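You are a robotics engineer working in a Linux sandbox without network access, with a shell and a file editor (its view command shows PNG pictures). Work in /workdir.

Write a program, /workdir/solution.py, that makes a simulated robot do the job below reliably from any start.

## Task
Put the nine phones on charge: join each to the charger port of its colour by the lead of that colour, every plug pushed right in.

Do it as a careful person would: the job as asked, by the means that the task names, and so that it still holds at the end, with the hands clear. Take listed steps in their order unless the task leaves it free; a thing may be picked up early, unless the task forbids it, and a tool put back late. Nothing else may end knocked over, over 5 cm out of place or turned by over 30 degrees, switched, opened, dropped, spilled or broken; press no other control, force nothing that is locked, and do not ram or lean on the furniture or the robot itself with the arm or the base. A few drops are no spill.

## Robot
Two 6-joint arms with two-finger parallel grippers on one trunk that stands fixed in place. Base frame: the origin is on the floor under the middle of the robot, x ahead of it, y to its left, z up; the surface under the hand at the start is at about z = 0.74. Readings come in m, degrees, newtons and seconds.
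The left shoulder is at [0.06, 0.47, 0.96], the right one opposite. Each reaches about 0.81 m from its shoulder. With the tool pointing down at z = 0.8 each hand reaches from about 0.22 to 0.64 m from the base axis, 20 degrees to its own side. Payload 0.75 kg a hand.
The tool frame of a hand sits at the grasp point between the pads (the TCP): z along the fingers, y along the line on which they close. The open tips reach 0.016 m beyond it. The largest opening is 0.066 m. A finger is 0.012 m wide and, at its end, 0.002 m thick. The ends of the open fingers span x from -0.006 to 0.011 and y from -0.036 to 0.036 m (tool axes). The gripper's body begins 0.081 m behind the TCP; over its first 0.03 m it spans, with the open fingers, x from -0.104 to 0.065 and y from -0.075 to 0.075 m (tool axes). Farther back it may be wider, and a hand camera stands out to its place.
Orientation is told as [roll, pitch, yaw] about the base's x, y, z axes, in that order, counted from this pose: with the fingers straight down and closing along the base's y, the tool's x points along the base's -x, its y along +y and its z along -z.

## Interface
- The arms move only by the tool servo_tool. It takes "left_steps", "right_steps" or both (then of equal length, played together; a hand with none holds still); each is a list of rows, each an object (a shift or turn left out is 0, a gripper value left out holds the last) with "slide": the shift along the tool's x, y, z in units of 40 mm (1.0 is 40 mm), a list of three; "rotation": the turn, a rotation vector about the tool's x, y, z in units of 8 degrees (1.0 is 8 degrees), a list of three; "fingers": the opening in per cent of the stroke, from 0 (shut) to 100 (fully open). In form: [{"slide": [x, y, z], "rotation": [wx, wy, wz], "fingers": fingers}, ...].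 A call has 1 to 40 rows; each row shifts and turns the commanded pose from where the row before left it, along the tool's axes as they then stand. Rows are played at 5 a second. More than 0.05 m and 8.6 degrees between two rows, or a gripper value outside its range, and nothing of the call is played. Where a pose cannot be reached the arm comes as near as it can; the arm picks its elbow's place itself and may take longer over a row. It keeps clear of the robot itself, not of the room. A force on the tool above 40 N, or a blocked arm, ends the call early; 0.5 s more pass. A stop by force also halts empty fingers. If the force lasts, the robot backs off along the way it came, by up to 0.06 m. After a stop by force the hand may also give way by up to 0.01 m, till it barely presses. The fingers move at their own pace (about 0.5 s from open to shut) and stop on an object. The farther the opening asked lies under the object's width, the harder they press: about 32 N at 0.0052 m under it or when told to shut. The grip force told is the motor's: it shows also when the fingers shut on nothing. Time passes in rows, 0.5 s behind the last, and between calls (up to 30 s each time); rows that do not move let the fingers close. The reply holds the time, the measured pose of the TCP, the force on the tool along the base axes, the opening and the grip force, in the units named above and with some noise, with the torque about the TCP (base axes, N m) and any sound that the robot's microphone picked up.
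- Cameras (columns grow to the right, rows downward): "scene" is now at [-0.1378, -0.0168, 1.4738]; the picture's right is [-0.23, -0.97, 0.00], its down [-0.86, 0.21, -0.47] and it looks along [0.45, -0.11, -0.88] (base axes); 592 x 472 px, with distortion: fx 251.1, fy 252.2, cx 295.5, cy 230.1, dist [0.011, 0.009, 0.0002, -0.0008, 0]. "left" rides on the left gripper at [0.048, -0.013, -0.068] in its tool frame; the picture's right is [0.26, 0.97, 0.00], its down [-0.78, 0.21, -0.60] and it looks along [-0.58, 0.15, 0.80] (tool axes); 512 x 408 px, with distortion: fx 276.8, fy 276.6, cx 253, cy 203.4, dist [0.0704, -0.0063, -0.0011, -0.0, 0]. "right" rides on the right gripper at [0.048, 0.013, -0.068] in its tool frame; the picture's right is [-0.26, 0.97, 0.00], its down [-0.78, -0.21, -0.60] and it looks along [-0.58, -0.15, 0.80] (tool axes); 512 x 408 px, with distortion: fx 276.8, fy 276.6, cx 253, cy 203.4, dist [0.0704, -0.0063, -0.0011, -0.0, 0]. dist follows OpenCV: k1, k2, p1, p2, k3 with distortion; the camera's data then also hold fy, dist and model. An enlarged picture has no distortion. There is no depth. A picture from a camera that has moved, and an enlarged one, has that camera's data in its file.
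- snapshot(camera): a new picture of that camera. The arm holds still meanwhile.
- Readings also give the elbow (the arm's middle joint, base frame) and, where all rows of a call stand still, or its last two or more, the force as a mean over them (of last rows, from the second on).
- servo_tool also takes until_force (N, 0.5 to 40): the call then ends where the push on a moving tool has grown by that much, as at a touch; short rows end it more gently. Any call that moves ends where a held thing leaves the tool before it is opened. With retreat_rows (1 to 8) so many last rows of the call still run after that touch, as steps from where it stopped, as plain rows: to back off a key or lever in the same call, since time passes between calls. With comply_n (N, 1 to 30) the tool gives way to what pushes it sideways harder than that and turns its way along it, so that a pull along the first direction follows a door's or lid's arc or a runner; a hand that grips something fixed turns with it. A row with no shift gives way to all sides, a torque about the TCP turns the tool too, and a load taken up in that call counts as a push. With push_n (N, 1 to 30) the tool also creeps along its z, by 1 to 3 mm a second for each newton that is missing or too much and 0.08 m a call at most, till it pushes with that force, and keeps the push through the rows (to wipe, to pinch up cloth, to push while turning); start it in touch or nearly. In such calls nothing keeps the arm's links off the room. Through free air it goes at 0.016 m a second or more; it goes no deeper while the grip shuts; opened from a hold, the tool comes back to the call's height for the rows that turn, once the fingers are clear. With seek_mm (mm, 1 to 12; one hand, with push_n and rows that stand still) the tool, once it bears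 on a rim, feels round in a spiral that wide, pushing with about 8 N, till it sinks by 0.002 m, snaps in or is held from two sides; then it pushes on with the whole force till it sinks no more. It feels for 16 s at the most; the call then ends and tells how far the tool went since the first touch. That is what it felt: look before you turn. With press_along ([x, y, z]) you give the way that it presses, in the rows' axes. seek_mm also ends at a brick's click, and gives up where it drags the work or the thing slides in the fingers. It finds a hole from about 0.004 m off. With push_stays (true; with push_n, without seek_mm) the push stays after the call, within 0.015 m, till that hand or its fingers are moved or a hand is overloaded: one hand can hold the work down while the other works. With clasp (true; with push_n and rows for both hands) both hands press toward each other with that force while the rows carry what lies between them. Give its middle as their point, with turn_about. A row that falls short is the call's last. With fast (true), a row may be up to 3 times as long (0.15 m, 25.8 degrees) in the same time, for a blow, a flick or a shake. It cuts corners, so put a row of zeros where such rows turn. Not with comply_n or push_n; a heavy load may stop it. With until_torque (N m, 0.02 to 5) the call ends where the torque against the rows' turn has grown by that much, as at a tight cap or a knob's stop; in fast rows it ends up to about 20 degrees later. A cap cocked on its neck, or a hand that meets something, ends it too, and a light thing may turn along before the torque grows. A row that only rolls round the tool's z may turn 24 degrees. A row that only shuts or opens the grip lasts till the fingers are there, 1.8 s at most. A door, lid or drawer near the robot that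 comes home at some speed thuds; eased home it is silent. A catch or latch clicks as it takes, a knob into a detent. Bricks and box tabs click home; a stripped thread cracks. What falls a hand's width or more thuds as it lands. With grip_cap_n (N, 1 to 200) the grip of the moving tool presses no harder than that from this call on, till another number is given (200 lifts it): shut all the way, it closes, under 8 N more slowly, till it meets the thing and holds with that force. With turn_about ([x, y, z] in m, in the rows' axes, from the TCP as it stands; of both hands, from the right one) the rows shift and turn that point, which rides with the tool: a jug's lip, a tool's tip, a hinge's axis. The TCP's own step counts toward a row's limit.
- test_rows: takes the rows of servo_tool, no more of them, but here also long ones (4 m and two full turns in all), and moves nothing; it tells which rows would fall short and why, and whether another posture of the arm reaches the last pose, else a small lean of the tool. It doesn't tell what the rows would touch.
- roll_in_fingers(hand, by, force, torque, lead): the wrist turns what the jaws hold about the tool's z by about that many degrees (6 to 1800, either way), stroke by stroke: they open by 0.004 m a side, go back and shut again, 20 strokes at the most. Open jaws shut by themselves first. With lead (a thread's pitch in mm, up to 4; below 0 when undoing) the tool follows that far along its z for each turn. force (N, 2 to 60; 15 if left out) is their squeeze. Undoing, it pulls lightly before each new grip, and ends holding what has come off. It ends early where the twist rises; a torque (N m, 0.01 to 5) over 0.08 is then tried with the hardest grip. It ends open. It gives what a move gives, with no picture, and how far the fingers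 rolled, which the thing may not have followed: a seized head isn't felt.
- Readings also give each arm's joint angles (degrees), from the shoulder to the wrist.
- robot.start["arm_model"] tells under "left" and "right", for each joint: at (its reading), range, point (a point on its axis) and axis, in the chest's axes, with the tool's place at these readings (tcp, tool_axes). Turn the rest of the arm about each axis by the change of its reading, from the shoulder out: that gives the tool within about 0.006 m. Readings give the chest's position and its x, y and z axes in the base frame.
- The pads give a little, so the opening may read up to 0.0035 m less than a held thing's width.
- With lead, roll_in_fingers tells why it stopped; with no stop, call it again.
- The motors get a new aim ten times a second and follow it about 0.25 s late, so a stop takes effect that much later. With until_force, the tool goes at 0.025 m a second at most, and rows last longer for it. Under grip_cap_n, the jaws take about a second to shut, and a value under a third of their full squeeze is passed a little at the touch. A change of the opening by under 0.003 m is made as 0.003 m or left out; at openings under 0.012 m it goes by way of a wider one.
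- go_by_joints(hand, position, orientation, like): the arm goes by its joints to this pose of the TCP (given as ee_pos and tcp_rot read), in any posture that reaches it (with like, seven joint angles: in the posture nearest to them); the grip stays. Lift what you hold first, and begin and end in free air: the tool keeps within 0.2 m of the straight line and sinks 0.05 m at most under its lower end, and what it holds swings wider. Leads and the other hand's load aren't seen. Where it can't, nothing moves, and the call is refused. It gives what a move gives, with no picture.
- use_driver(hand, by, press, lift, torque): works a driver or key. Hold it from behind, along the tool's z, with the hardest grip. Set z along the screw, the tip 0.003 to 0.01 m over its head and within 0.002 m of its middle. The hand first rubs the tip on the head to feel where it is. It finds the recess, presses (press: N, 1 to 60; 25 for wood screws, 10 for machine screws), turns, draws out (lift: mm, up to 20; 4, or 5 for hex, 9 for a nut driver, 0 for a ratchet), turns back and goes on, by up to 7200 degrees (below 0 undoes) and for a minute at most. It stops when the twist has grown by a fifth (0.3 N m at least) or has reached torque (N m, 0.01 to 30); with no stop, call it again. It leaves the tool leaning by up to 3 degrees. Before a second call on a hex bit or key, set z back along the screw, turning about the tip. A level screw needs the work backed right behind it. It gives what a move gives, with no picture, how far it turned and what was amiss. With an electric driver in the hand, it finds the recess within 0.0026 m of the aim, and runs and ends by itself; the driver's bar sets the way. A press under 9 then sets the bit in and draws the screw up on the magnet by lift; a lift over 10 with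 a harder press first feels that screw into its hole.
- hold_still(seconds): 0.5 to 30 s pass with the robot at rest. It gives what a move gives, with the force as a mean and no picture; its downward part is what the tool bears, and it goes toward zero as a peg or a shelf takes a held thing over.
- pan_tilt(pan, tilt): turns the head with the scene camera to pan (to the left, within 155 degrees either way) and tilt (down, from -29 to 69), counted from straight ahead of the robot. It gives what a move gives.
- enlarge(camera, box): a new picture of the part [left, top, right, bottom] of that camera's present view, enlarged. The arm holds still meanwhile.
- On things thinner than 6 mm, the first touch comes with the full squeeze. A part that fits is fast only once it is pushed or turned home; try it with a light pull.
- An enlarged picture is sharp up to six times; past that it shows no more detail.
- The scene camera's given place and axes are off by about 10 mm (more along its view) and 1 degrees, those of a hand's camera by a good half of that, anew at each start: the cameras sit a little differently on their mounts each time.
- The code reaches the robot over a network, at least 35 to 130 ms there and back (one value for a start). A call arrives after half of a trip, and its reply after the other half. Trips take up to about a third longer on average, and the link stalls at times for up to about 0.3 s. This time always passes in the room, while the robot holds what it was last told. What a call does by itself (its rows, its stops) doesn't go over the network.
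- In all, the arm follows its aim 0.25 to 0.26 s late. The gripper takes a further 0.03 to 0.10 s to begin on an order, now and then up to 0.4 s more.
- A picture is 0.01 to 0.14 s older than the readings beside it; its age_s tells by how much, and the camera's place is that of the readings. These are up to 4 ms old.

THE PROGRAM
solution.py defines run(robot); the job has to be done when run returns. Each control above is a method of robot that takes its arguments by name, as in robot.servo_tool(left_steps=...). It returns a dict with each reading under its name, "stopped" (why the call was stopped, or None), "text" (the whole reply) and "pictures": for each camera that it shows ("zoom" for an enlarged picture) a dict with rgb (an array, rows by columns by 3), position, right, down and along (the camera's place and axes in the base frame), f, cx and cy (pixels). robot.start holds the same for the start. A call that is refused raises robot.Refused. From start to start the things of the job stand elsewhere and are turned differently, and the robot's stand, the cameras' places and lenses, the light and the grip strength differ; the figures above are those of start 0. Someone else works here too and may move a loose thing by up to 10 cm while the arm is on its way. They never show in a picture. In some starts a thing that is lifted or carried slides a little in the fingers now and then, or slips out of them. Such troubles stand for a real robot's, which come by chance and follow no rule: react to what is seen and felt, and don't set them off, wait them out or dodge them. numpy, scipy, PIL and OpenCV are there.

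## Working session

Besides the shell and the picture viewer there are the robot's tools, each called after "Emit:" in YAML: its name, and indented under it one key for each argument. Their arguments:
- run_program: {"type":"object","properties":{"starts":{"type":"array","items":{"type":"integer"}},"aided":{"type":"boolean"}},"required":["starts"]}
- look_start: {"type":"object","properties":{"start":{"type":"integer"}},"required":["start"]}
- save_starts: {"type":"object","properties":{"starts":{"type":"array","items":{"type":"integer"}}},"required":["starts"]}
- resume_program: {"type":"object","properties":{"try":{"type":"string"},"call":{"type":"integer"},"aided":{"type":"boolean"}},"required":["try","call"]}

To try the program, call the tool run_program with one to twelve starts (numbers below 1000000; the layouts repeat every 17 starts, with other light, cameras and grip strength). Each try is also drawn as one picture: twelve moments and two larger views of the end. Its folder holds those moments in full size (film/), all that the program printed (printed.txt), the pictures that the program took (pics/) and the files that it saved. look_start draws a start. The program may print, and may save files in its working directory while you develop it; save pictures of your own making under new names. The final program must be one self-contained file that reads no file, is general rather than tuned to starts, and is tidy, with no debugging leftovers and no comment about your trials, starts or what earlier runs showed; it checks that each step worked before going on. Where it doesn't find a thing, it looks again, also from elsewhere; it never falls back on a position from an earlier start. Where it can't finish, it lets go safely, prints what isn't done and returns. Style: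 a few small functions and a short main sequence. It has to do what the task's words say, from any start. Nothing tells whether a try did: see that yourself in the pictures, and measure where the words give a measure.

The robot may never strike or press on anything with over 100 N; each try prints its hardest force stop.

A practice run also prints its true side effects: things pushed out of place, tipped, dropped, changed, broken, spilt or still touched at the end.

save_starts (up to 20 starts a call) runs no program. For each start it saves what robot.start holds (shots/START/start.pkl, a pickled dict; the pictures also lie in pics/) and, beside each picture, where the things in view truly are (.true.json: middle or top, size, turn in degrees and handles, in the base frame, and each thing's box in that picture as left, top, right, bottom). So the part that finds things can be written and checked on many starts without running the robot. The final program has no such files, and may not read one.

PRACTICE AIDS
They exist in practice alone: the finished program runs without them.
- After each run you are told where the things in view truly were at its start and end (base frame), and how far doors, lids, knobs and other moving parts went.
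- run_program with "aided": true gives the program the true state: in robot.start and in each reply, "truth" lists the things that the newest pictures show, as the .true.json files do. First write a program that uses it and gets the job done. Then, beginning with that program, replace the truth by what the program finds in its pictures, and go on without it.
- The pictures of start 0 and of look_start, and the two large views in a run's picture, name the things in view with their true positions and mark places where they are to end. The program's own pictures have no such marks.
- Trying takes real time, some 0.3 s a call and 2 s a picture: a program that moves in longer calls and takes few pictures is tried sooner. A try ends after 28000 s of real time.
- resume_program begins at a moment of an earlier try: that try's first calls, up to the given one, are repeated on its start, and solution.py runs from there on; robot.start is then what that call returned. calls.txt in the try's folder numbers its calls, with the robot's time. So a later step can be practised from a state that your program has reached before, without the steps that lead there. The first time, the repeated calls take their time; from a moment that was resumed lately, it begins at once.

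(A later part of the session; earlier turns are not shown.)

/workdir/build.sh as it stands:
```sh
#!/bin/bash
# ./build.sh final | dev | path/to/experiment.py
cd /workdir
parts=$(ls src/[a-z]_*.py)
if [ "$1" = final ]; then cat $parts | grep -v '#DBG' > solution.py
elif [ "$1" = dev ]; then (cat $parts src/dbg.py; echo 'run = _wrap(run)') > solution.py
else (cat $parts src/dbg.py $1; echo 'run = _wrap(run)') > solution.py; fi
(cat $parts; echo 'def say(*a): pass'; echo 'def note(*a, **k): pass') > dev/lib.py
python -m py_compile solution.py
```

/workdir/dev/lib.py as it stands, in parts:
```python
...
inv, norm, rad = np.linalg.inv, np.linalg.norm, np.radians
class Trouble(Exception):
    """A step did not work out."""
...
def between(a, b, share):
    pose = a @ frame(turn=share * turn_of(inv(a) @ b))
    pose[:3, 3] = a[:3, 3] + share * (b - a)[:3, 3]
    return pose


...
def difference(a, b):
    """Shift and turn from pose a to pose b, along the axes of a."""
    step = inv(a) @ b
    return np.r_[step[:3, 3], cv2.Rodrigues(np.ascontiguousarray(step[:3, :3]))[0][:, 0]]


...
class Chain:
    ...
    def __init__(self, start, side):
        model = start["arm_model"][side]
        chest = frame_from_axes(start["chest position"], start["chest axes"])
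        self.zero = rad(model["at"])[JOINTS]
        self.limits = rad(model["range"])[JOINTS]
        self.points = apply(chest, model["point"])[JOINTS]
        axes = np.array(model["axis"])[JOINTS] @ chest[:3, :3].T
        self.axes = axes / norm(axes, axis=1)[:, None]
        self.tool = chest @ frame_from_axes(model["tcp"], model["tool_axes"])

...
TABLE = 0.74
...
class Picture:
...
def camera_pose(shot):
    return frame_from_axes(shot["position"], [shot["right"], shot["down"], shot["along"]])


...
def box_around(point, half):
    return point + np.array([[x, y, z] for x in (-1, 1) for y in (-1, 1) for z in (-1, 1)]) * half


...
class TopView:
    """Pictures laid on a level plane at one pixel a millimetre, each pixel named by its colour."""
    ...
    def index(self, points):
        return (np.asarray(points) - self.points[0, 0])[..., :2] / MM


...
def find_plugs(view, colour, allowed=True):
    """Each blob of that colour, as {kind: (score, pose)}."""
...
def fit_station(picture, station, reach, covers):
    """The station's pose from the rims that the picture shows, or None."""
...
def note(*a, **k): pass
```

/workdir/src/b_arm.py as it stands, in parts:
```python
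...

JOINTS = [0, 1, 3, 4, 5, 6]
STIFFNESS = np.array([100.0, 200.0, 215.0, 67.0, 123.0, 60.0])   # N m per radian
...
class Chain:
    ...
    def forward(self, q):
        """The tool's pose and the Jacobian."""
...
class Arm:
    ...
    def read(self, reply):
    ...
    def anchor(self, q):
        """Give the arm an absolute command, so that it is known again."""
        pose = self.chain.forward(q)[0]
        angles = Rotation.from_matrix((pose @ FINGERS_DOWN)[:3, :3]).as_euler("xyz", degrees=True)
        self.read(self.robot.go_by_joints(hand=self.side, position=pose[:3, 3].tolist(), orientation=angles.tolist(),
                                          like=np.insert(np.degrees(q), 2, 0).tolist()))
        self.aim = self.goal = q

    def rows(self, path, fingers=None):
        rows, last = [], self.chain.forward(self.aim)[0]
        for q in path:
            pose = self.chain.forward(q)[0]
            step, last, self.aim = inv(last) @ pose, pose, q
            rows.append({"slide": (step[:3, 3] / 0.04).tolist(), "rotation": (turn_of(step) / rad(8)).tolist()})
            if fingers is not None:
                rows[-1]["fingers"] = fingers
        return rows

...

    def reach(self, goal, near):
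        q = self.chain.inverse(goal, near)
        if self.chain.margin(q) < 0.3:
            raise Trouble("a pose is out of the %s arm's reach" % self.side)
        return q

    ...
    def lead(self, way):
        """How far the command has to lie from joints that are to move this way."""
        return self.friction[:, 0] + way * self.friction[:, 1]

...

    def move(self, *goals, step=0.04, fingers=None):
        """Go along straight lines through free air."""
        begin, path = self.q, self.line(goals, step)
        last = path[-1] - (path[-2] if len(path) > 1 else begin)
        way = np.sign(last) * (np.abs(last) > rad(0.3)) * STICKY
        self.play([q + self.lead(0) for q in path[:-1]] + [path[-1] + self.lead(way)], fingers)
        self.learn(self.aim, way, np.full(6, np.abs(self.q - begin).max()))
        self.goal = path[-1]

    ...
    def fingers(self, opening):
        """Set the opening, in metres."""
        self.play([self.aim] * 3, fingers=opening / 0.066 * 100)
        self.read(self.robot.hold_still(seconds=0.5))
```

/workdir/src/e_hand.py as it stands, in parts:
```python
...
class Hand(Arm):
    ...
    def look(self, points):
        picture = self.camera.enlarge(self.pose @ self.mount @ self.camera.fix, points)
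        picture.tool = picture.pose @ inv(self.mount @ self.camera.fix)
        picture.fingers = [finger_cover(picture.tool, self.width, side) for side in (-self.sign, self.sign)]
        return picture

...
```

```bash
cd /workdir; cat src/e_hand.py src/f_scene.py src/dbg.py dev/e9.py dev/show.py
```

```text
# ---------------------------------------------------------------- a hand with its camera

def grip_pose(kind, lean):
    """The tool in the frame of a plug that lies flat: fingertips on the table, just behind the nose."""
    tool = hand_pose((0, 0, 0), lean)
    toe, heel = apply(tool, FINGER[1:3])
    return shifted(tool, (-4.5 * MM - toe[0], 0, -kind.height / 2 - heel[2]))


class Hand(Arm):
    def __init__(self, robot, side):
        super().__init__(robot, side)
        shot = robot.start["pictures"][side]
        self.camera = Camera(robot, side, shot)
        self.mount = inv(self.pose) @ camera_pose(shot)
        self.station = self.held = None
        self.rest = hand_pose((0.36, 0.46 * self.sign, 1.06), 15)

    def look(self, points):
        picture = self.camera.enlarge(self.pose @ self.mount @ self.camera.fix, points)
        picture.tool = picture.pose @ inv(self.mount @ self.camera.fix)
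        picture.fingers = [finger_cover(picture.tool, self.width, side) for side in (-self.sign, self.sign)]
        return picture

    def calibrate(self, station):
        """Learn the camera's grey from the mat and its true seat from the fingertips."""
        mat = apply(station, grid(np.arange(-0.1, 0.2, 0.01), self.sign * np.arange(0.26, 0.42, 0.01), -PORT_HEIGHT))
        self.camera.balance(self.look(mat.reshape(-1, 3)), mat)
        for opening in (0.04, 0.025):
            self.fingers(opening)
            picture = self.look(apply(self.pose, box_around(6 * MM * Z, [0.012, opening / 2 + 0.012, 0.012])))
            seen, share = fit_fingers(picture, picture.tool, self.width)
            say(self.side, 'fingers', round(share, 2), difference(picture.tool, seen) * [1e3, 1e3, 1e3, 57, 57, 57]) #DBG
            if share > 0.4:
                self.camera.fix = self.camera.fix @ inv(picture.pose) @ picture.tool @ inv(seen) @ picture.pose

    def find_station(self, guess):
        for back, height, lean in ((0.11, 0.89, 25), (0.09, 0.92, 15), (0.14, 0.88, 30)):
            y = self.sign * max(self.sign * guess[1, 3] + 0.06, 0.0)
            goal = hand_pose((guess[0, 3] - back, y, height), lean)
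            self.move(shifted(goal, 0.06 * Z), goal, fingers=100)
            picture = self.look(box_around(guess[:3, 3], 0.25))
            share, rough = find_station(TopView([picture], guess[:2, 3] - (0.08, 0.3), guess[:2, 3] + (0.08, 0.3),
                                                TABLE + PORT_HEIGHT))
            say('   rough', round(share, 2), rough[:3, 3] * 1000, guess[:3, 3] * 1000) #DBG
            self.station = fit_station(picture, rough, 0.016, picture.fingers) if share > 0.25 else None
            if self.station is not None:
                return
        raise Trouble("the %s hand does not see the charger" % self.side)

    def spot(self, colour, kind, guess):
        """The pose of a plug that lies near the guess."""
        middle = apply(guess, kind.middle)
        picture = self.look(box_around(middle, [0.06, 0.06, 0]))
        view = TopView([picture], middle[:2] - 0.07, middle[:2] + 0.07, TABLE + kind.height / 2)
        found = []
        for blob in find_plugs(view, colour):
            score, pose = blob[kind]
            if score > 0.5:
                picture = self.look(apply(pose, box_around(kind.middle, [0.024, 0.014, 0.006])))
                fitted, share = fit_plug(picture, colour, kind, pose, pose, spread_of(10, (4, 4, 10)), picture.fingers)
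                say('   spot', round(score, 2), round(share, 2), difference(pose, fitted) * [1e3, 1e3, 1e3, 57, 57, 57], pose[:3, 3]*1000) #DBG
                found.append((share, fitted))
        if not found or max(share for share, _ in found) < 0.45:
            raise Trouble("the %s %s plug is not where it was" % (NAMES[colour], kind.name))
        return max(found, key=lambda fit: fit[0])[1]

    def pick(self, colour, kind, guess, lean):
        grip = grip_pose(kind, lean)
        self.move(shifted(guess @ frame(-0.03 * X) @ grip, 0.13 * Z), fingers=100)
        self.move(shifted(guess @ frame(-0.03 * X) @ grip, 0.06 * Z))
        plug = self.spot(colour, kind, guess)
        self.move(shifted(plug @ grip, 0.035 * Z), shifted(plug @ grip, 0.012 * Z), step=0.02,
                  fingers=(kind.width + 0.012) / 0.066 * 100)
        picture = self.look(apply(plug, box_around(kind.middle, [0.02, 0.012, 0.005])))
        closer, share = fit_plug(picture, colour, kind, plug, plug, spread_of(3, 2), picture.fingers)
        say('   near', round(share, 2), difference(plug, closer) * [1e3, 1e3, 1e3, 57, 57, 57]) #DBG
        if share < 0.4:
            raise Trouble("the %s %s plug has moved" % (NAMES[colour], kind.name))
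        self.nudge(shifted(closer @ grip, 5 * MM * Z))
        self.nudge(closer @ grip)
        self.settle(closer @ grip, 1.2 * MM, 2)
        say('   at grip', difference(closer @ grip, self.pose) * [1e3, 1e3, 1e3, 57, 57, 57]) #DBG
        self.fingers(0)
        lying = inv(self.pose) @ closer
        self.held = inv(grip) @ frame(difference(inv(grip), lying)[:3] * [1, 0, 1])
        self.check_held(colour, kind)

    def check_held(self, colour, kind, picture=None):
        """Measure how the plug sits in the fingers."""
        if abs(self.width + 1 * MM - kind.width) > 2 * MM:
            raise Trouble("the %s %s plug is not in the fingers" % (NAMES[colour], kind.name))
        if picture is None:
            picture = self.look(apply(self.pose @ self.held, box_around(kind.middle, [0.017, 0.009, 0.006])))
        expected, spread = picture.tool @ self.held, spread_of((4, 0.5, 4), (1, 10, 1))
        plug, share = fit_plug(picture, colour, kind, expected, expected, spread, picture.fingers[:1])
        say('   held', round(share, 2), difference(expected, plug) * [1e3, 1e3, 1e3, 57, 57, 57], self.width) #DBG
        self.held = inv(picture.tool) @ plug


# ---------------------------------------------------------------- the view from the head

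class Scene:
    def __init__(self, robot):
        robot.pan_tilt(pan=0, tilt=50)
        shot = robot.snapshot(camera="scene")["pictures"]["scene"]
        self.camera, self.pose = Camera(robot, "scene", shot), camera_pose(shot)
        self.camera.balance(self.tiles()[1], grid(np.arange(0.3, 0.42, 0.005), np.arange(-0.2, 0.2, 0.005), TABLE))
        self.pictures = self.tiles()
        share, self.station = find_station(TopView(self.pictures, (0.3, -0.5), (0.7, 0.5), TABLE + PORT_HEIGHT))
        if share < 0.4:
            raise Trouble("the charger is not in view")

    def tiles(self):
        return [self.camera.enlarge(self.pose, box_around([0.5, y, TABLE], [0.3, 0.22, 0])) for y in (0.43, 0, -0.43)]

    def survey(self):
        self.view = TopView(self.tiles(), (0.18, -0.68), (0.82, 0.68), TABLE + 0.004)

    def plugs(self, colour):
        local = apply(inv(self.station), self.view.points)
        blobs = find_plugs(self.view, colour, (local[..., 0] < -0.02) | (np.abs(local[..., 1]) > 0.235))
        options = [{kind: blob[kind] for kind, blob in ((LARGE, a), (SMALL, b)) if blob and blob[kind][0] > 0.6}
                   for a in blobs + [None] for b in blobs + [None] if a is None or a is not b]
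        best = max(options, key=lambda option: sum(score for score, _ in option.values()))
        return {kind: pose for kind, (_, pose) in best.items()}


import pickle, time as _time, traceback
np.set_printoptions(precision=2, suppress=True, linewidth=200)
LOG = []
_txt = open('log.txt', 'w')
CALLS = [0]
def say(*a):
    print(CALLS[0], *a, file=_txt, flush=True)
def note(tag, **kw):
    LOG.append(dict(tag=tag, call=CALLS[0], **kw))
def _brief(t):
    return ' | '.join(l for l in t.split('\n') if not l.startswith(('left_', 'right_', 'chest', 'head', 'time', 'left joint', 'right joint')))
class Spy:
    def __init__(s, robot):
        s._r = robot; s.start = robot.start; s.Refused = robot.Refused
    def __getattr__(s, name):
        def call(**kw):
            r = getattr(s._r, name)(**kw); CALLS[0] += 1
            if 'pictures' in r and name in ('enlarge', 'snapshot'):
                for k, p in r['pictures'].items():
                    p['call'] = CALLS[0]
                    note('pic', cam=kw['camera'], pic={**p, 'rgb': cv2.imencode('.jpg', p['rgb'][:, :, ::-1], [1, 95, cv2.IMWRITE_JPEG_SAMPLING_FACTOR, cv2.IMWRITE_JPEG_SAMPLING_FACTOR_444])[1]})
            else:
                note('reply', name=name, r={k: v for k, v in r.items() if k not in ('pictures', 'text', 'truth')})
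                if _brief(r['text']).strip(): say('  TEXT', r.get('time'), _brief(r['text']))
            return r
        return call
def _wrap(main):
    def run(robot):
        t0 = _time.time(); c0 = _time.process_time()
        try: main(Spy(robot))
        except Exception:
            say(traceback.format_exc()); print(traceback.format_exc()[-600:])
        finally:
            say('real', round(_time.time() - t0), 'cpu', round(_time.process_time() - c0))
            pickle.dump(dict(log=LOG, start={k: v for k, v in robot.start.items() if k != 'pictures'}), open('log.pkl', 'wb'))
    return run
U = np.array([1e3, 1e3, 1e3, 57.3, 57.3, 57.3])
def approach(H, colour, kind):
    def goal(gap, dy=0, dz=0): return port @ frame((-kind.nose - gap, dy, dz)) @ inv(H.held)
    def where(): return difference(port @ frame(-kind.nose * X), H.pose @ H.held) * U
    port = H.station @ port_place(colour, kind)
    H.move(goal(0.025, 0, 0.035))
    p = H.look(box_around(port[:3, 3], [0.03, 0.1, 0.03]))
    st = fit_station(p, H.station, 0.012, p.fingers)
    if st is not None: H.station = st
    port = H.station @ port_place(colour, kind)
    H.check_held(colour, kind)
    H.move(goal(0.022, H.sign * -0.003, -0.002), step=0.015)
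    def watch(spread, reaches):
        nonlocal port
        p = H.look(np.r_[apply(H.pose @ H.held, box_around(kind.middle, [0.016, 0.008, 0.005])), apply(port, box_around(0, [0, 0.009, 0.006]))])
        H.check_held(colour, kind, p)
        plug = p.tool @ H.held
        new, share = fit_ports(p, port, [(np.eye(4), kind)], port, spread, p.fingers + [apply(plug, kind.body), apply(plug, kind.metal)], reaches)
        say('   port', round(share, 2), difference(port, new) * U, 'nose at', where())
        if share > 0.4: port = new
    watch(spread_of(2, 0.3), (2, 1.2, 0.7, 0.4, 0.4))
    for gap in (14, 10, 6, 3):
        H.nudge(goal(gap * MM)); say('gap', gap, where())
        watch(spread_of(0.5, 0.1), (0.7, 0.4, 0.4))
    for gap in (0, -3):
        H.nudge(goal(gap * MM), free=False); say('gap', gap, where(), H.reply[H.side + '_contact_force'])
        H.check_held(colour, kind)
    for F in (3, 6, 10, 14, 18, 22, 26):
        H.nudge(goal(-where()[0] * MM - 1 * MM), force=port[:3, 0] * F, rows=2, free=False)
        say('F', F, where(), H.reply[H.side + '_contact_force'])
        H.check_held(colour, kind)
    H.play(list(np.linspace(H.aim, H.q + H.lead(0), 7)[1:])); say('relaxed', where(), H.reply[H.side + '_contact_force'])
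    H.play([H.q + H.lead(0)]); say('relaxed', where(), H.reply[H.side + '_contact_force'])
    H.check_held(colour, kind)
    H.fingers(kind.width + 0.01); say('open', where()); H.goal = H.q
    H.move(shifted(H.pose, (-0.01, 0, 0.035)), step=0.02)
    H.look(box_around(port[:3, 3], 0.025))
def run(robot):
    L, R = Hand(robot, 'left'), Hand(robot, 'right')
    for H in (L, R):
        H.move(H.rest); H.anchor(H.goal)
    S = Scene(robot); S.survey()
    L.calibrate(S.station); L.find_station(S.station)
    colour = 0
    L.pick(colour, LARGE, S.plugs(colour)[LARGE], 30)
    port = L.station @ port_place(colour, LARGE)
    top = port @ frame((-0.034, 0, 0.22)) @ inv(L.held)
    L.move(shifted(L.pose, (0.99 - L.pose[2, 3]) * Z), top)
    approach(L, colour, LARGE)
    L.move(shifted(L.pose, 0.1 * Z), L.rest); S.survey()
    g = S.plugs(colour); say({k.name: (v[:3, 3], np.degrees(heading_of(v))) for k, v in g.items()})
    L.pick(colour, SMALL, g[SMALL], 30)
    port = L.station @ port_place(colour, SMALL)
    L.move(shifted(L.pose, (-0.01, 0, 0.07)), step=0.02)
    approach(L, colour, SMALL)
    L.move(shifted(L.pose, 0.1 * Z), L.rest); S.survey()
"""show.py run calls... : montage of logged pictures with the last fits drawn"""
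import sys, pickle, cv2, numpy as np, glob
from tools import montage
run=glob.glob('/workdir/runs/'+sys.argv[1]+'*')[0]
log=pickle.load(open(run+'/log.pkl','rb'))['log']
pics={e['call']:e for e in log if e['tag']=='pic'}
opts=dict(a.split('=') for a in sys.argv[2:] if '=' in a)
calls=[]
for a in sys.argv[2:]:
    if '=' in a: continue
    if '-' in a: lo,hi=map(int,a.split('-')); calls+=[c for c in pics if lo<=c<=hi]
    else: calls.append(max(c for c in pics if c<=int(a)))
ims=[]
for c in calls:
    e=pics[c]; im=cv2.imdecode(e['pic']['rgb'],1); im=np.clip(im*float(opts.get('gain',1.2)),0,255).astype('u1')
    if opts.get('fits','1')=='1':
      for f in log:
        if f['tag']=='fit' and f['pic']==c:
            for u,v in zip(f['px'],f['found']):
                cv2.circle(im,tuple((u*16).astype(int)),20,(0,255,0) if np.linalg.norm(u-v)<1.5 else (255,0,255),-1,cv2.LINE_AA,4)
    if e['cam']!='scene': im=im[::-1,::-1].copy()
    cv2.putText(im,str(c),(3,22),0,.8,(0,255,255),2); ims.append(im)
montage(ims,'/workdir/tmp/a.png',int(opts.get('cols',4)),float(opts.get('scale',.75)))
```

```bash
cd /workdir; cat runs/016_start0/log.txt; cd dev; python show.py 016 24 scale=2 cols=1; cat tools.py
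```

```text
19 left fingers 0.89 [ 7.89 -0.8  -4.12  0.3  -0.13 -0.18]
22 left fingers 0.92 [-0.36  0.1   0.86  0.08 -0.1   0.05]
24    rough 0.64 [488. -66. 760.] [491. -69. 760.]
24 Traceback (most recent call last):
  File "solution.py", line 762, in run
    try: main(Spy(robot))
         ~~~~^^^^^^^^^^^^
  File "solution.py", line 811, in run
    L.calibrate(S.station); L.find_station(S.station)
                            ~~~~~~~~~~~~~~^^^^^^^^^^^
  File "solution.py", line 645, in find_station
    self.move(shifted(goal, 0.06 * Z), goal, fingers=100)
    ~~~~~~~~~^^^^^^^^^^^^^^^^^^^^^^^^^^^^^^^^^^^^^^^^^^^^
  File "solution.py", line 209, in move
    self.play([q + self.lead(0) for q in path[:-1]] + [path[-1] + self.lead(way)], fingers)
    ~~~~~~~~~^^^^^^^^^^^^^^^^^^^^^^^^^^^^^^^^^^^^^^^^^^^^^^^^^^^^^^^^^^^^^^^^^^^^^^^^^^^^^^
  File "solution.py", line 167, in play
    self.read(self.robot.servo_tool(**{self.side + "_steps": self.rows(path[first:first + 40], fingers)}))
              ~~~~~~~~~~~~~~~~~~~~~^^^^^^^^^^^^^^^^^^^^^^^^^^^^^^^^^^^^^^^^^^^^^^^^^^^^^^^^^^^^^^^^^^^^^^
  File "solution.py", line 749, in call
    r = getattr(s._r, name)(**kw); CALLS[0] += 1
    return self._answer()
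           ~~~~~~~~~~~~^^
Refused: row 1 steps farther than a row can; nothing moved

24 real 29 cpu 2
import json, numpy as np, cv2
def load(path):
    path=path.replace('.png','').replace('.json','')
    d=json.load(open(path+'.json'))
    for k in ('position','right','down','along','dist'):
        if k in d: d[k]=np.array(d[k],float)
    d['rgb']=cv2.imread(path+'.png')[:,:,::-1].copy()
    return d
def ray(p,uv):
    uv=np.array(uv,float).reshape(-1,2)
    if 'dist' in p:
        K=np.array([[p['f'],0,p['cx']],[0,p['fy'],p['cy']],[0,0,1]])
        n=cv2.undistortPoints(uv[:,None],K,p['dist'])[:,0]
    else: n=(uv-[p['cx'],p['cy']])/p['f']
    return n[:,:1]*p['right']+n[:,1:]*p['down']+p['along']
def onz(p,uv,z):
    r=ray(p,uv); return p['position']+r*((z-p['position'][2])/r[:,2:])
def onx(p,uv,x):
    r=ray(p,uv); return p['position']+r*((x-p['position'][0])/r[:,:1])
def montage(paths,out,cols=3,scale=1.0,rot=False):
    ims=[]
    for q in paths:
        im=cv2.imread(q) if isinstance(q,str) else q
        if rot: im=im[::-1,::-1].copy()
        if scale!=1: im=cv2.resize(im,None,fx=scale,fy=scale,interpolation=cv2.INTER_AREA)
        if isinstance(q,str): cv2.putText(im,q.split('/')[-1][:-4],(3,12),0,0.4,(0,255,255),1)
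        ims.append(im)
    H=max(i.shape[0] for i in ims); W=max(i.shape[1] for i in ims)
    rows=(len(ims)+cols-1)//cols
    M=np.zeros((rows*H,cols*W,3),np.uint8)
    for k,im in enumerate(ims):
        M[k//cols*H:k//cols*H+im.shape[0],k%cols*W:k%cols*W+im.shape[1]]=im
    cv2.imwrite(out,M)
```

View /workdir/tmp/a.png

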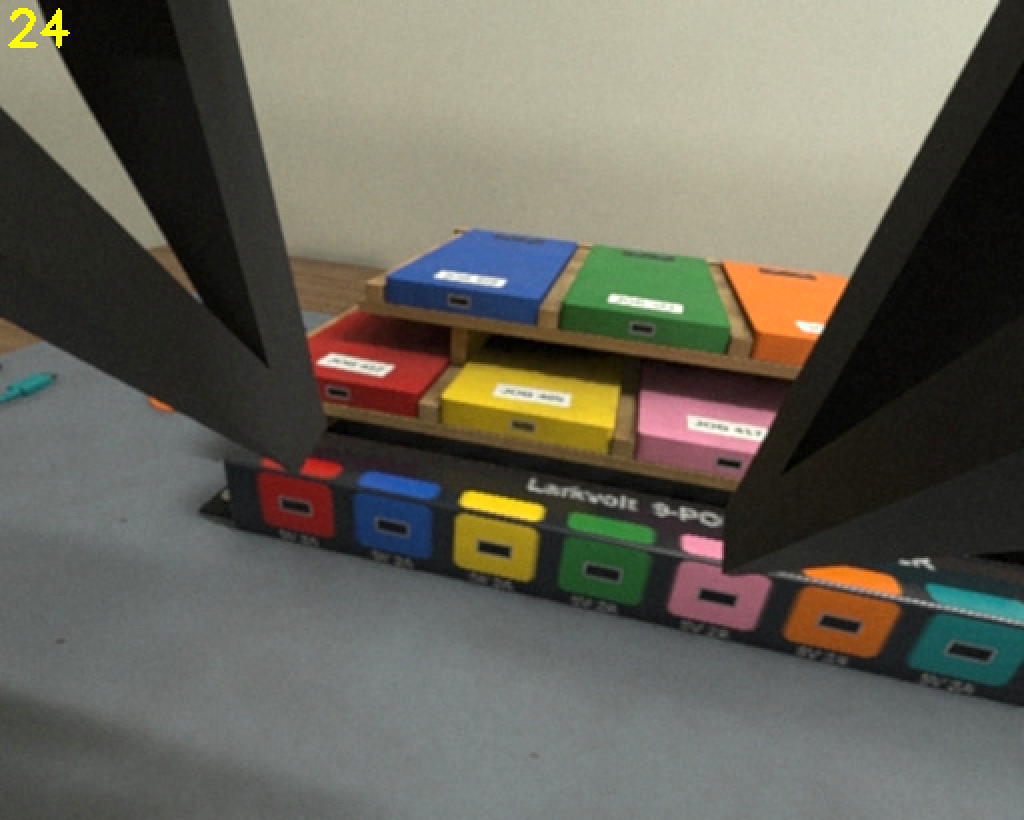

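```bash
cd /workdir; python - <<'EOF'
import re
p='src/b_arm.py'; s=open(p).read()
old=s[s.index("    def rows(self"):s.index("    def reach(self")]
new='''    def rows(self, path):
        """The rows that take the command through these joint angles."""
        rows, last = [], self.chain.forward(self.aim)[0]
        for q in path:
            pose = self.chain.forward(q)[0]
            step = difference(last, pose)
            for parts in range(int(max(norm(step[:3]) / 0.049, norm(step[3:]) / rad(8.4))) + 1, 0, -1):
                stop = between(last, pose, 1 / parts)
                step, last = difference(last, stop), stop
                rows.append({"slide": (step[:3] / 0.04).tolist(), "rotation": (step[3:] / rad(8)).tolist()})
        return rows

    def play(self, path, opening=None):
        """Send the arm through these joint angles, one per row."""
        rows = self.rows(path)
        self.aim = path[-1]
        if opening is not None:
            rows[0]["fingers"] = min(100, opening / STROKE * 100)
        for first in range(0, len(rows), 40):
            before = self.q #DBG
            self.read(self.robot.servo_tool(**{self.side + "_steps": rows[first:first + 40]}))
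            note('play', side=self.side, path=np.array(path), q0=before, q=self.q, t=self.reply['time']) #DBG
            if self.reply["stopped"]:
                self.anchor(self.q)
                raise Trouble("the %s arm was stopped" % self.side)

'''
s=s.replace(old,new)
s=s.replace("def move(self, *goals, step=0.04, fingers=None):","def move(self, *goals, step=0.04, opening=None):").replace("self.lead(way)], fingers)","self.lead(way)], opening)")
s=s.replace("self.play([self.aim] * 3, fingers=opening / 0.066 * 100)","self.play([self.aim] * 3, opening)")
s=s.replace("JOINTS = [0, 1, 3, 4, 5, 6]","STROKE = 0.066\nJOINTS = [0, 1, 3, 4, 5, 6]")
open(p,'w').write(s)
p='src/e_hand.py'; s=open(p).read()
s=s.replace("fingers=100","opening=STROKE").replace("fingers=(kind.width + 0.012) / 0.066 * 100","opening=kind.width + 0.012")
s=s.replace('''            self.station = fit_station(picture, rough, 0.016, picture.fingers) if share > 0.25 else None
''','''            picture = self.look(box_around([rough[0, 3] + 0.02, y, TABLE + 0.055], [0.02, 0.07, 0.045]))
            self.station = fit_station(picture, rough, 0.016, picture.fingers) if share > 0.25 else None
''')
open(p,'w').write(s)
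EOF
sed -i 's/p = H.look(box_around(port\[:3, 3\], \[0.03, 0.1, 0.03\]))/p = H.look(box_around(port[:3, 3], [0.02, 0.08, 0.03]))/' dev/e9.py
./build.sh dev/e9.py
```

```text
(no output)
```

Emit:
run_program:
  starts: [0]

```text
start 0: the program ran to its end; ended at 67 s after 83 calls; force stops 0; side effects: none; picture: runs/017_start0/film.png
truly, at the start (base frame, m): red charging lead middle [0.26, 0.075, 0.742]; red large plug middle [0.326, 0.123, 0.744], turned -69.0 degrees; red small plug middle [0.34, 0.083, 0.743], turned -69.0 degrees; blue charging lead middle [0.573, -0.361, 0.742]; blue large plug middle [0.65, -0.334, 0.744], turned -86.0 degrees; blue small plug middle [0.651, -0.376, 0.743], turned -86.0 degrees; yellow charging lead middle [0.312, 0.298, 0.742]; yellow large plug middle [0.392, 0.316, 0.744], turned -92.0 degrees; yellow small plug middle [0.388, 0.274, 0.743], turned -92.0 degrees; green charging lead middle [0.425, -0.475, 0.742]; green large plug middle [0.497, -0.435, 0.744], turned -76.0 degrees; green small plug middle [0.505, -0.476, 0.743], turned -76.0 degrees; pink charging lead middle [0.272, -0.255, 0.742]; pink large plug middle [0.347, -0.224, 0.744], turned -82.0 degrees; pink small plug middle [0.351, -0.265, 0.743], turned -82.0 degrees; orange charging lead middle [0.614, 0.234, 0.742]
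truly, at the end (base frame, m): red charging lead middle [0.365, 0.107, 0.748]; red large plug middle [0.469, 0.103, 0.763], turned -91.0 degrees; red small plug middle [0.35, 0.015, 0.743], turned -167.0 degrees; blue charging lead middle [0.573, -0.361, 0.742]; blue large plug middle [0.65, -0.334, 0.744], turned -86.0 degrees; blue small plug middle [0.651, -0.376, 0.743], turned -86.0 degrees; yellow charging lead middle [0.312, 0.298, 0.742]; yellow large plug middle [0.392, 0.316, 0.744], turned -92.0 degrees; yellow small plug middle [0.388, 0.274, 0.743], turned -92.0 degrees; green charging lead middle [0.425, -0.475, 0.742]; green large plug middle [0.497, -0.435, 0.744], turned -76.0 degrees; green small plug middle [0.505, -0.476, 0.743], turned -76.0 degrees; pink charging lead middle [0.272, -0.255, 0.742]; pink large plug middle [0.347, -0.224, 0.744], turned -82.0 degrees; pink small plug middle [0.351, -0.265, 0.743], turned -82.0 degrees; orange charging lead middle [0.614, 0.234, 0.742]
Traceback (most recent call last):
  File "solution.py", line 770, in run
    try: main(Spy(robot))
         ~~~~^^^^^^^^^^^^
  File "solution.py", line 828, in run
    L.pick(colour, SMALL, g[SMALL], 30)
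    ~~~~~~^^^^^^^^^^^^^^^^^^^^^^^^^^^^^
  File "solution.py", line 684, in pick
    plug = self.spot(colour, kind, guess)
  File "solution.py", line 677, in spot
    raise Trouble("the %s %s plug is not where it was" % (NAMES[colour], kind.name))
<run_path>.Trouble: the red small plug is not where it was
```

```bash
cd /workdir; cat runs/017_start0/log.txt; cd dev; python show.py 017 25-66 cols=5 scale=0.6
```

```text
19 left fingers 0.89 [ 7.89 -0.8  -4.12  0.3  -0.13 -0.18]
22 left fingers 0.92 [-0.37  0.1   0.87  0.08 -0.1   0.05]
24    rough 0.61 [484. -64. 760.] [505. -70. 760.]
25    station 6 5 0.8 [478.94 -66.63 760.46] [-0.71  0.45 -0.37]
29    spot 0.9 0.97 [-2.03 -0.69  1.78  1.3   3.77 -1.2 ] [337.05 134.47 744.  ]
30    spot 0.66 0.36 [ 22.5   -8.25 -21.56  -1.7   -2.93  -4.24] [349.05  93.47 744.  ]
32    near 0.92 [ 1.27 -1.76  0.22 -0.31 -0.16  0.12]
34    at grip [-0.37 -0.31  0.29 -0.03 -0.15  0.19]
37    held 0.96 [ 1.51 -0.12  0.75 -0.23 -1.    0.42] 0.0149
40    station 3 3 0.83 [486.16 -64.96 763.07] [-0.46 -1.61  0.63]
41    held 0.89 [ 0.01  0.01  0.   -0.08 -0.13  0.04] 0.0149
43    held 0.96 [ 0.09  0.03 -0.01 -0.02 -0.05  0.09] 0.0149
43    port 0.92 [-0.75  0.96  1.83  0.04  0.02 -0.01] nose at [-20.71  -3.33  -3.03  -0.13   0.03  -0.13]
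44 gap 14 [-14.26  -2.72  -0.72  -0.09  -0.29  -0.28]
45    held 1.0 [-0.04 -0.07 -0.01 -0.09  0.14 -0.19] 0.0149
45    port 0.86 [-0.01 -0.18  0.24  0.    0.   -0.  ] nose at [-14.31  -2.79  -0.73  -0.18  -0.15  -0.46]
46 gap 10 [-9.33 -0.35  0.41 -0.08 -0.16 -0.11]
47    held 1.0 [ 0.01 -0.    0.01 -0.03 -0.    0.  ] 0.0149
47    port 0.97 [ 0.01 -0.   -0.1   0.   -0.   -0.  ] nose at [-9.33 -0.35  0.42 -0.11 -0.16 -0.11]
48 gap 6 [-5.98 -0.25 -0.61 -0.02 -0.06 -0.06]
49    held 1.0 [-0.05 -0.    0.   -0.    0.06  0.01] 0.0149
49    port 1.0 [ 0.14 -0.29  0.1   0.    0.   -0.  ] nose at [-6.03 -0.25 -0.6  -0.03 -0.01 -0.05]
50 gap 3 [-2.41 -0.06 -0.47  0.14  0.19 -0.05]
51    held 0.99 [ 0.01  0.02  0.02  0.03 -0.01  0.07] 0.0149
51    port 1.0 [-0.01  0.01 -0.06  0.   -0.   -0.  ] nose at [-2.4  -0.04 -0.45  0.17  0.18  0.01]
52 gap 0 [ 0.04 -0.09  0.17  0.09  0.08  0.37] [-4.9, 5.7, 2.6]
53    held 0.96 [-0.04  0.   -0.07  0.02  0.34  0.04] 0.0149
54 gap -3 [ 1.21 -0.79 -0.67  0.02  0.22  0.16] [-5.6, 2.9, 2.9]
55    held 0.97 [-0.04 -0.    0.03  0.02  0.02  0.02] 0.0149
56 F 3 [ 1.29 -0.55 -0.51  0.29  0.14 -0.18] [3.9, -8.2, -6.1]
57    held 0.96 [ 0.01 -0.01 -0.01  0.   -0.02 -0.  ] 0.0149
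58 F 6 [ 2.42  0.1  -0.72  0.12  0.02 -0.18] [1.9, -8.4, -6.9]
59    held 0.96 [-0.04 -0.01  0.02 -0.01  0.03  0.01] 0.0149
60 F 10 [ 2.86  0.39 -0.74  0.03  0.16 -0.12] [-12.2, 3.0, -4.3]
61    held 0.97 [ 0.   -0.01  0.   -0.01  0.01 -0.01] 0.0149
62 F 14 [ 4.26  0.53 -1.07 -0.06  0.17  0.12] [-16.8, 7.7, 0.2]
63    held 0.96 [-0.02  0.    0.   -0.02  0.   -0.01] 0.0149
64 F 18 [ 4.5   0.56 -0.94  0.1   0.37  0.11] [-18.3, 6.9, -7.4]
65    held 0.97 [-0.01 -0.01  0.   -0.02  0.03 -0.01] 0.0149
66 F 22 [ 4.9   0.4  -0.55 -0.08  0.4   0.41] [-12.2, -2.6, -11.2]
67    held 1.0 [-0.04 -0.   -0.18 -0.02  0.63 -0.01] 0.0149
68 F 26 [ 8.31  0.66  0.99 -0.03  0.03  0.34] [-12.2, -5.9, -13.0]
69    held 0.99 [-0.57  0.02 -1.41  0.11  5.26  0.03] 0.0149
70   TEXT 52.0 heard: snap
70 relaxed [8.56 0.7  0.36 0.07 5.32 0.17] [-1.5, 2.6, -3.4]
71 relaxed [8.54 0.63 0.33 0.07 5.42 0.27] [-1.7, 3.1, -2.2]
72    held 0.96 [ 0.02  0.06 -0.31 -0.08  0.9   0.09] 0.0149
74 open [ 8.66  0.81  0.04 -0.01  6.23  0.47]
80 {'small': (array([0.36, 0.01, 0.74]), np.float64(-78.0))}
83 Traceback (most recent call last):
  File "solution.py", line 770, in run
    try: main(Spy(robot))
         ~~~~^^^^^^^^^^^^
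  File "solution.py", line 828, in run
    L.pick(colour, SMALL, g[SMALL], 30)
    ~~~~~~^^^^^^^^^^^^^^^^^^^^^^^^^^^^^
  File "solution.py", line 684, in pick
    plug = self.spot(colour, kind, guess)
  File "solution.py", line 677, in spot
    raise Trouble("the %s %s plug is not where it was" % (NAMES[colour], kind.name))
<run_path>.Trouble: the red small plug is not where it was

83 real 121 cpu 5
```

View /workdir/tmp/a.png

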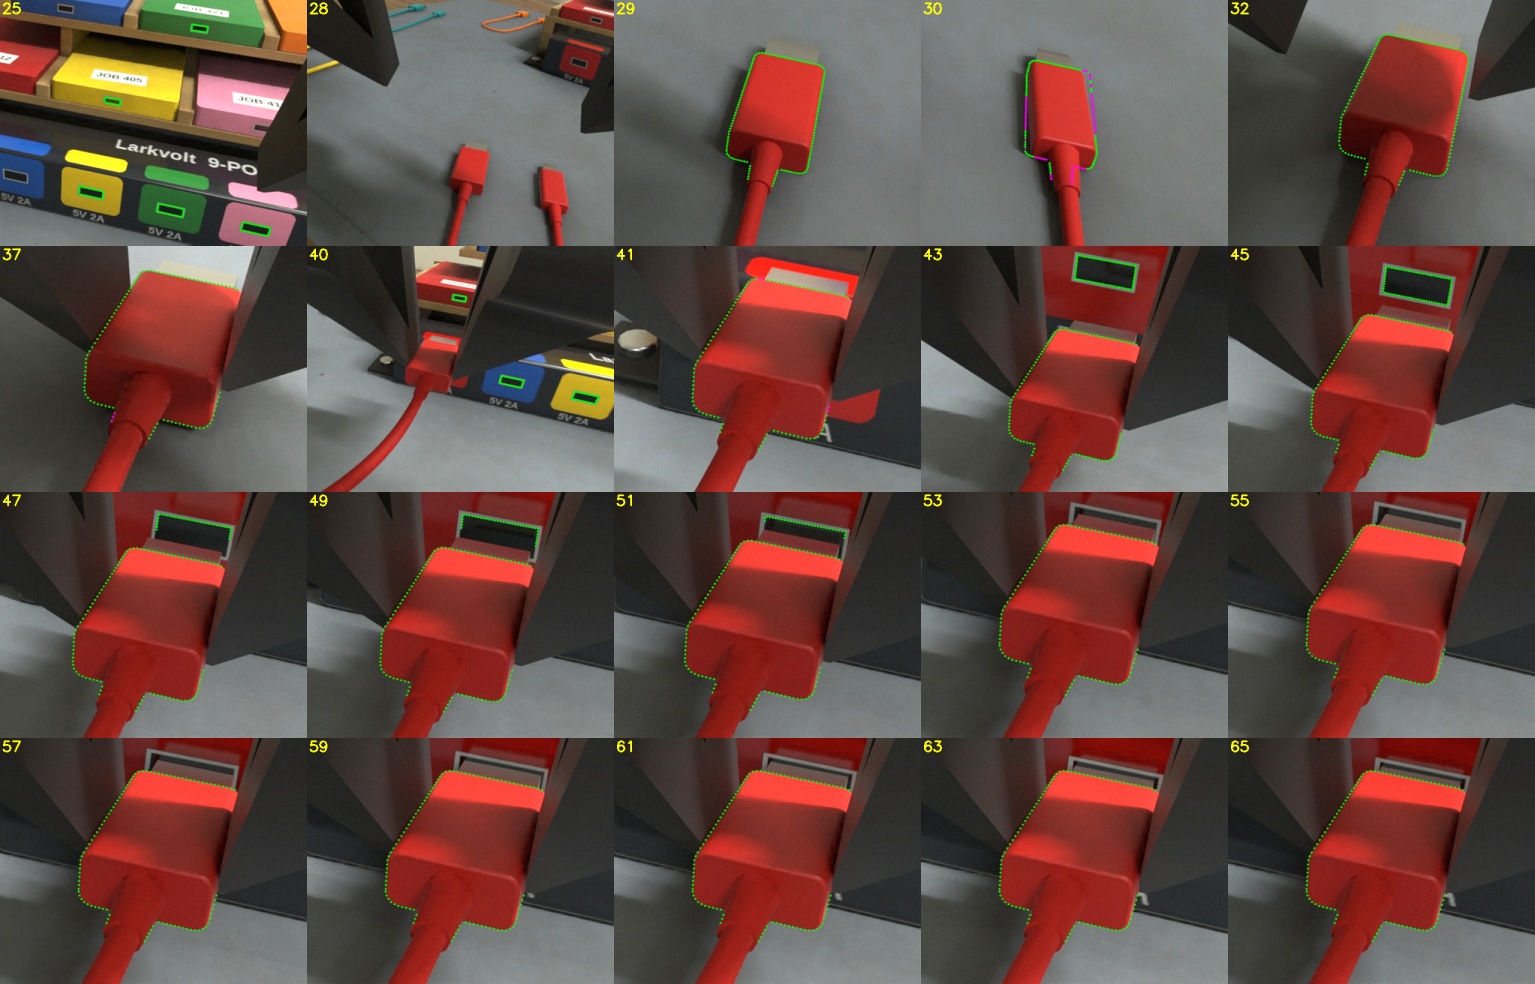

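```bash
cd /workdir/dev; python show.py 017 67-83 cols=4 scale=0.75 fits=0; grep -n "" ../runs/017_start0/calls.txt | sed -n 64,78p | cut -c1-200
```

```text
64:64 47.7 s servo_tool
65:65 47.8 s enlarge
66:66 48.9 s servo_tool
67:67 49.0 s enlarge
68:68 50.1 s servo_tool
69:69 50.2 s enlarge
70:70 52.0 s servo_tool
71:71 52.9 s servo_tool
72:72 53.1 s enlarge
73:73 55.4 s servo_tool
74:74 56.5 s hold_still
75:75 57.5 s servo_tool
76:76 57.6 s enlarge
77:77 61.1 s servo_tool
78:78 61.2 s enlarge
```

View /workdir/tmp/a.png

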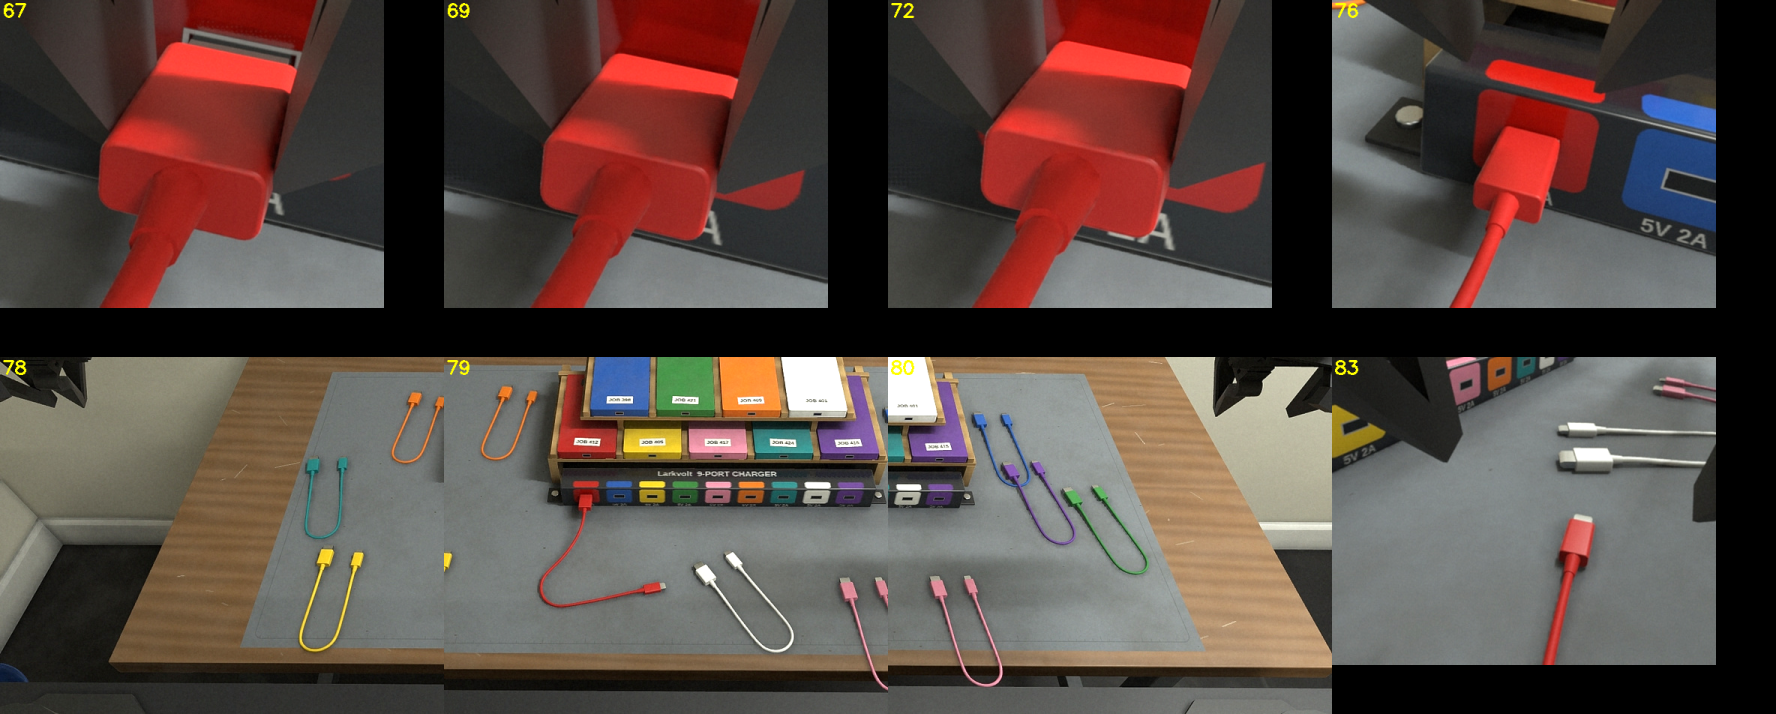

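```bash
cd /workdir
cd dev; cat > off.py <<'EOF'
import sys, pickle, glob, cv2, numpy as np
import lib; from lib import *
np.set_printoptions(precision=2, suppress=True, linewidth=200)
U = np.array([1e3, 1e3, 1e3, 57.3, 57.3, 57.3])
def load(run):
    d=pickle.load(open(glob.glob('/workdir/runs/'+run+'*')[0]+'/log.pkl','rb'))
    return d['log'], d['start']
def shot(log, call):
    e=[e for e in log if e['tag']=='pic' and e['call']==call][0]
    s=dict(e['pic']); s['rgb']=cv2.imdecode(s['rgb'],1)[:,:,::-1]; return s
def pic(log, call):
    s=shot(log,call); n=[e for e in log if e['tag']=='cam' and e['call']==call]
    p=Picture(s, n[0]['pose'], n[0]['grey']) if n else Picture(s,camera_pose(s),np.median(s['rgb'].reshape(-1,3),0))
    if n: 
        p.tool=n[0].get('tool'); p.fingers=n[0].get('fingers')
    return p
def save(rgb,name='/workdir/tmp/a.png',scale=1):
    cv2.imwrite(name, cv2.resize(np.clip(rgb*110,0,255).astype('u1')[...,::-1],None,fx=scale,fy=scale,interpolation=cv2.INTER_NEAREST))
EOF
python - <<'EOF'
from off import *
log,st=load('017')
print([e['r'] for e in log if e['tag']=='reply' and e['call']==70][0].keys())
print({k:np.round(v,1) for k,v in st['arm_model']['left'].items() if k=='range'})
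p=pic(log,83); m=np.array([.36,.01,.743])
v=TopView([p],m[:2]-.07,m[:2]+.07,.743)
print([{k.name:(round(s,2),np.round(q[:3,3],3)) for k,(s,q) in b.items()} for b in find_plugs(v,0)])
save(np.hstack([v.rgb,np.repeat((v.labels==0)[...,None],3,2)*2]),scale=4)
EOF
python -c "import mujoco" 
```

```text
dict_keys(['stopped', 'time', 'left_ee_pos', 'left_tcp_rot', 'left_contact_force', 'left_moment', 'left_width', 'left_gripper_force', 'left_joint angles', 'left_elbow', 'right_ee_pos', 'right_tcp_rot', 'right_contact_force', 'right_moment', 'right_width', 'right_gripper_force', 'right_joint angles', 'right_elbow', "left joints allow a turn about the tool's z of", 'chest position', 'chest axes', 'head pan, tilt', 'heard'])
{'range': array([[-175.,  175.],
       [-104.,   70.],
       [   0.,    0.],
       [   2.,  178.],
       [-175.,  175.],
       [-105.,  126.],
       [-175.,  175.]])}
[{'large': (0.35, array([0.35, 0.02, 0.74])), 'small': (0.47, array([0.35, 0.02, 0.74]))}]
```

View /workdir/tmp/a.png

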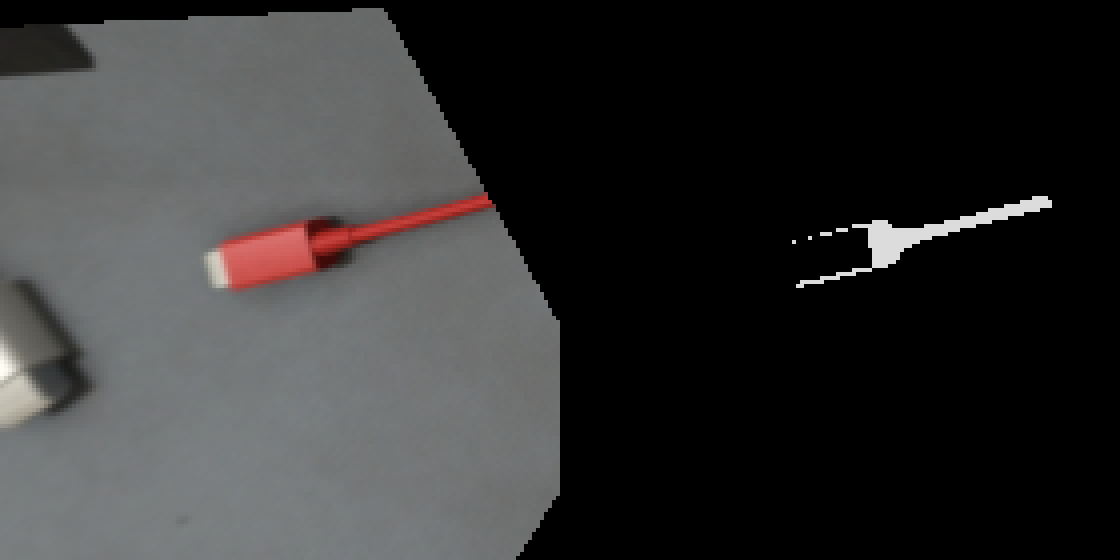

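```bash
cd /workdir/dev; python -c "import mujoco; print(mujoco.__version__)"; python - <<'EOF'
from off import *
log,st=load('017')
for e in log:
    if e['tag']=='reply' and e['r'].get('heard'): print(e['call'], repr(e['r']['heard']))
print([e['r'].get('heard','none') for e in log if e['tag']=='reply'][:5])
EOF
```

```text
3.10.0
70 'snap'
['none', 'none', 'none', 'none', 'none']
```

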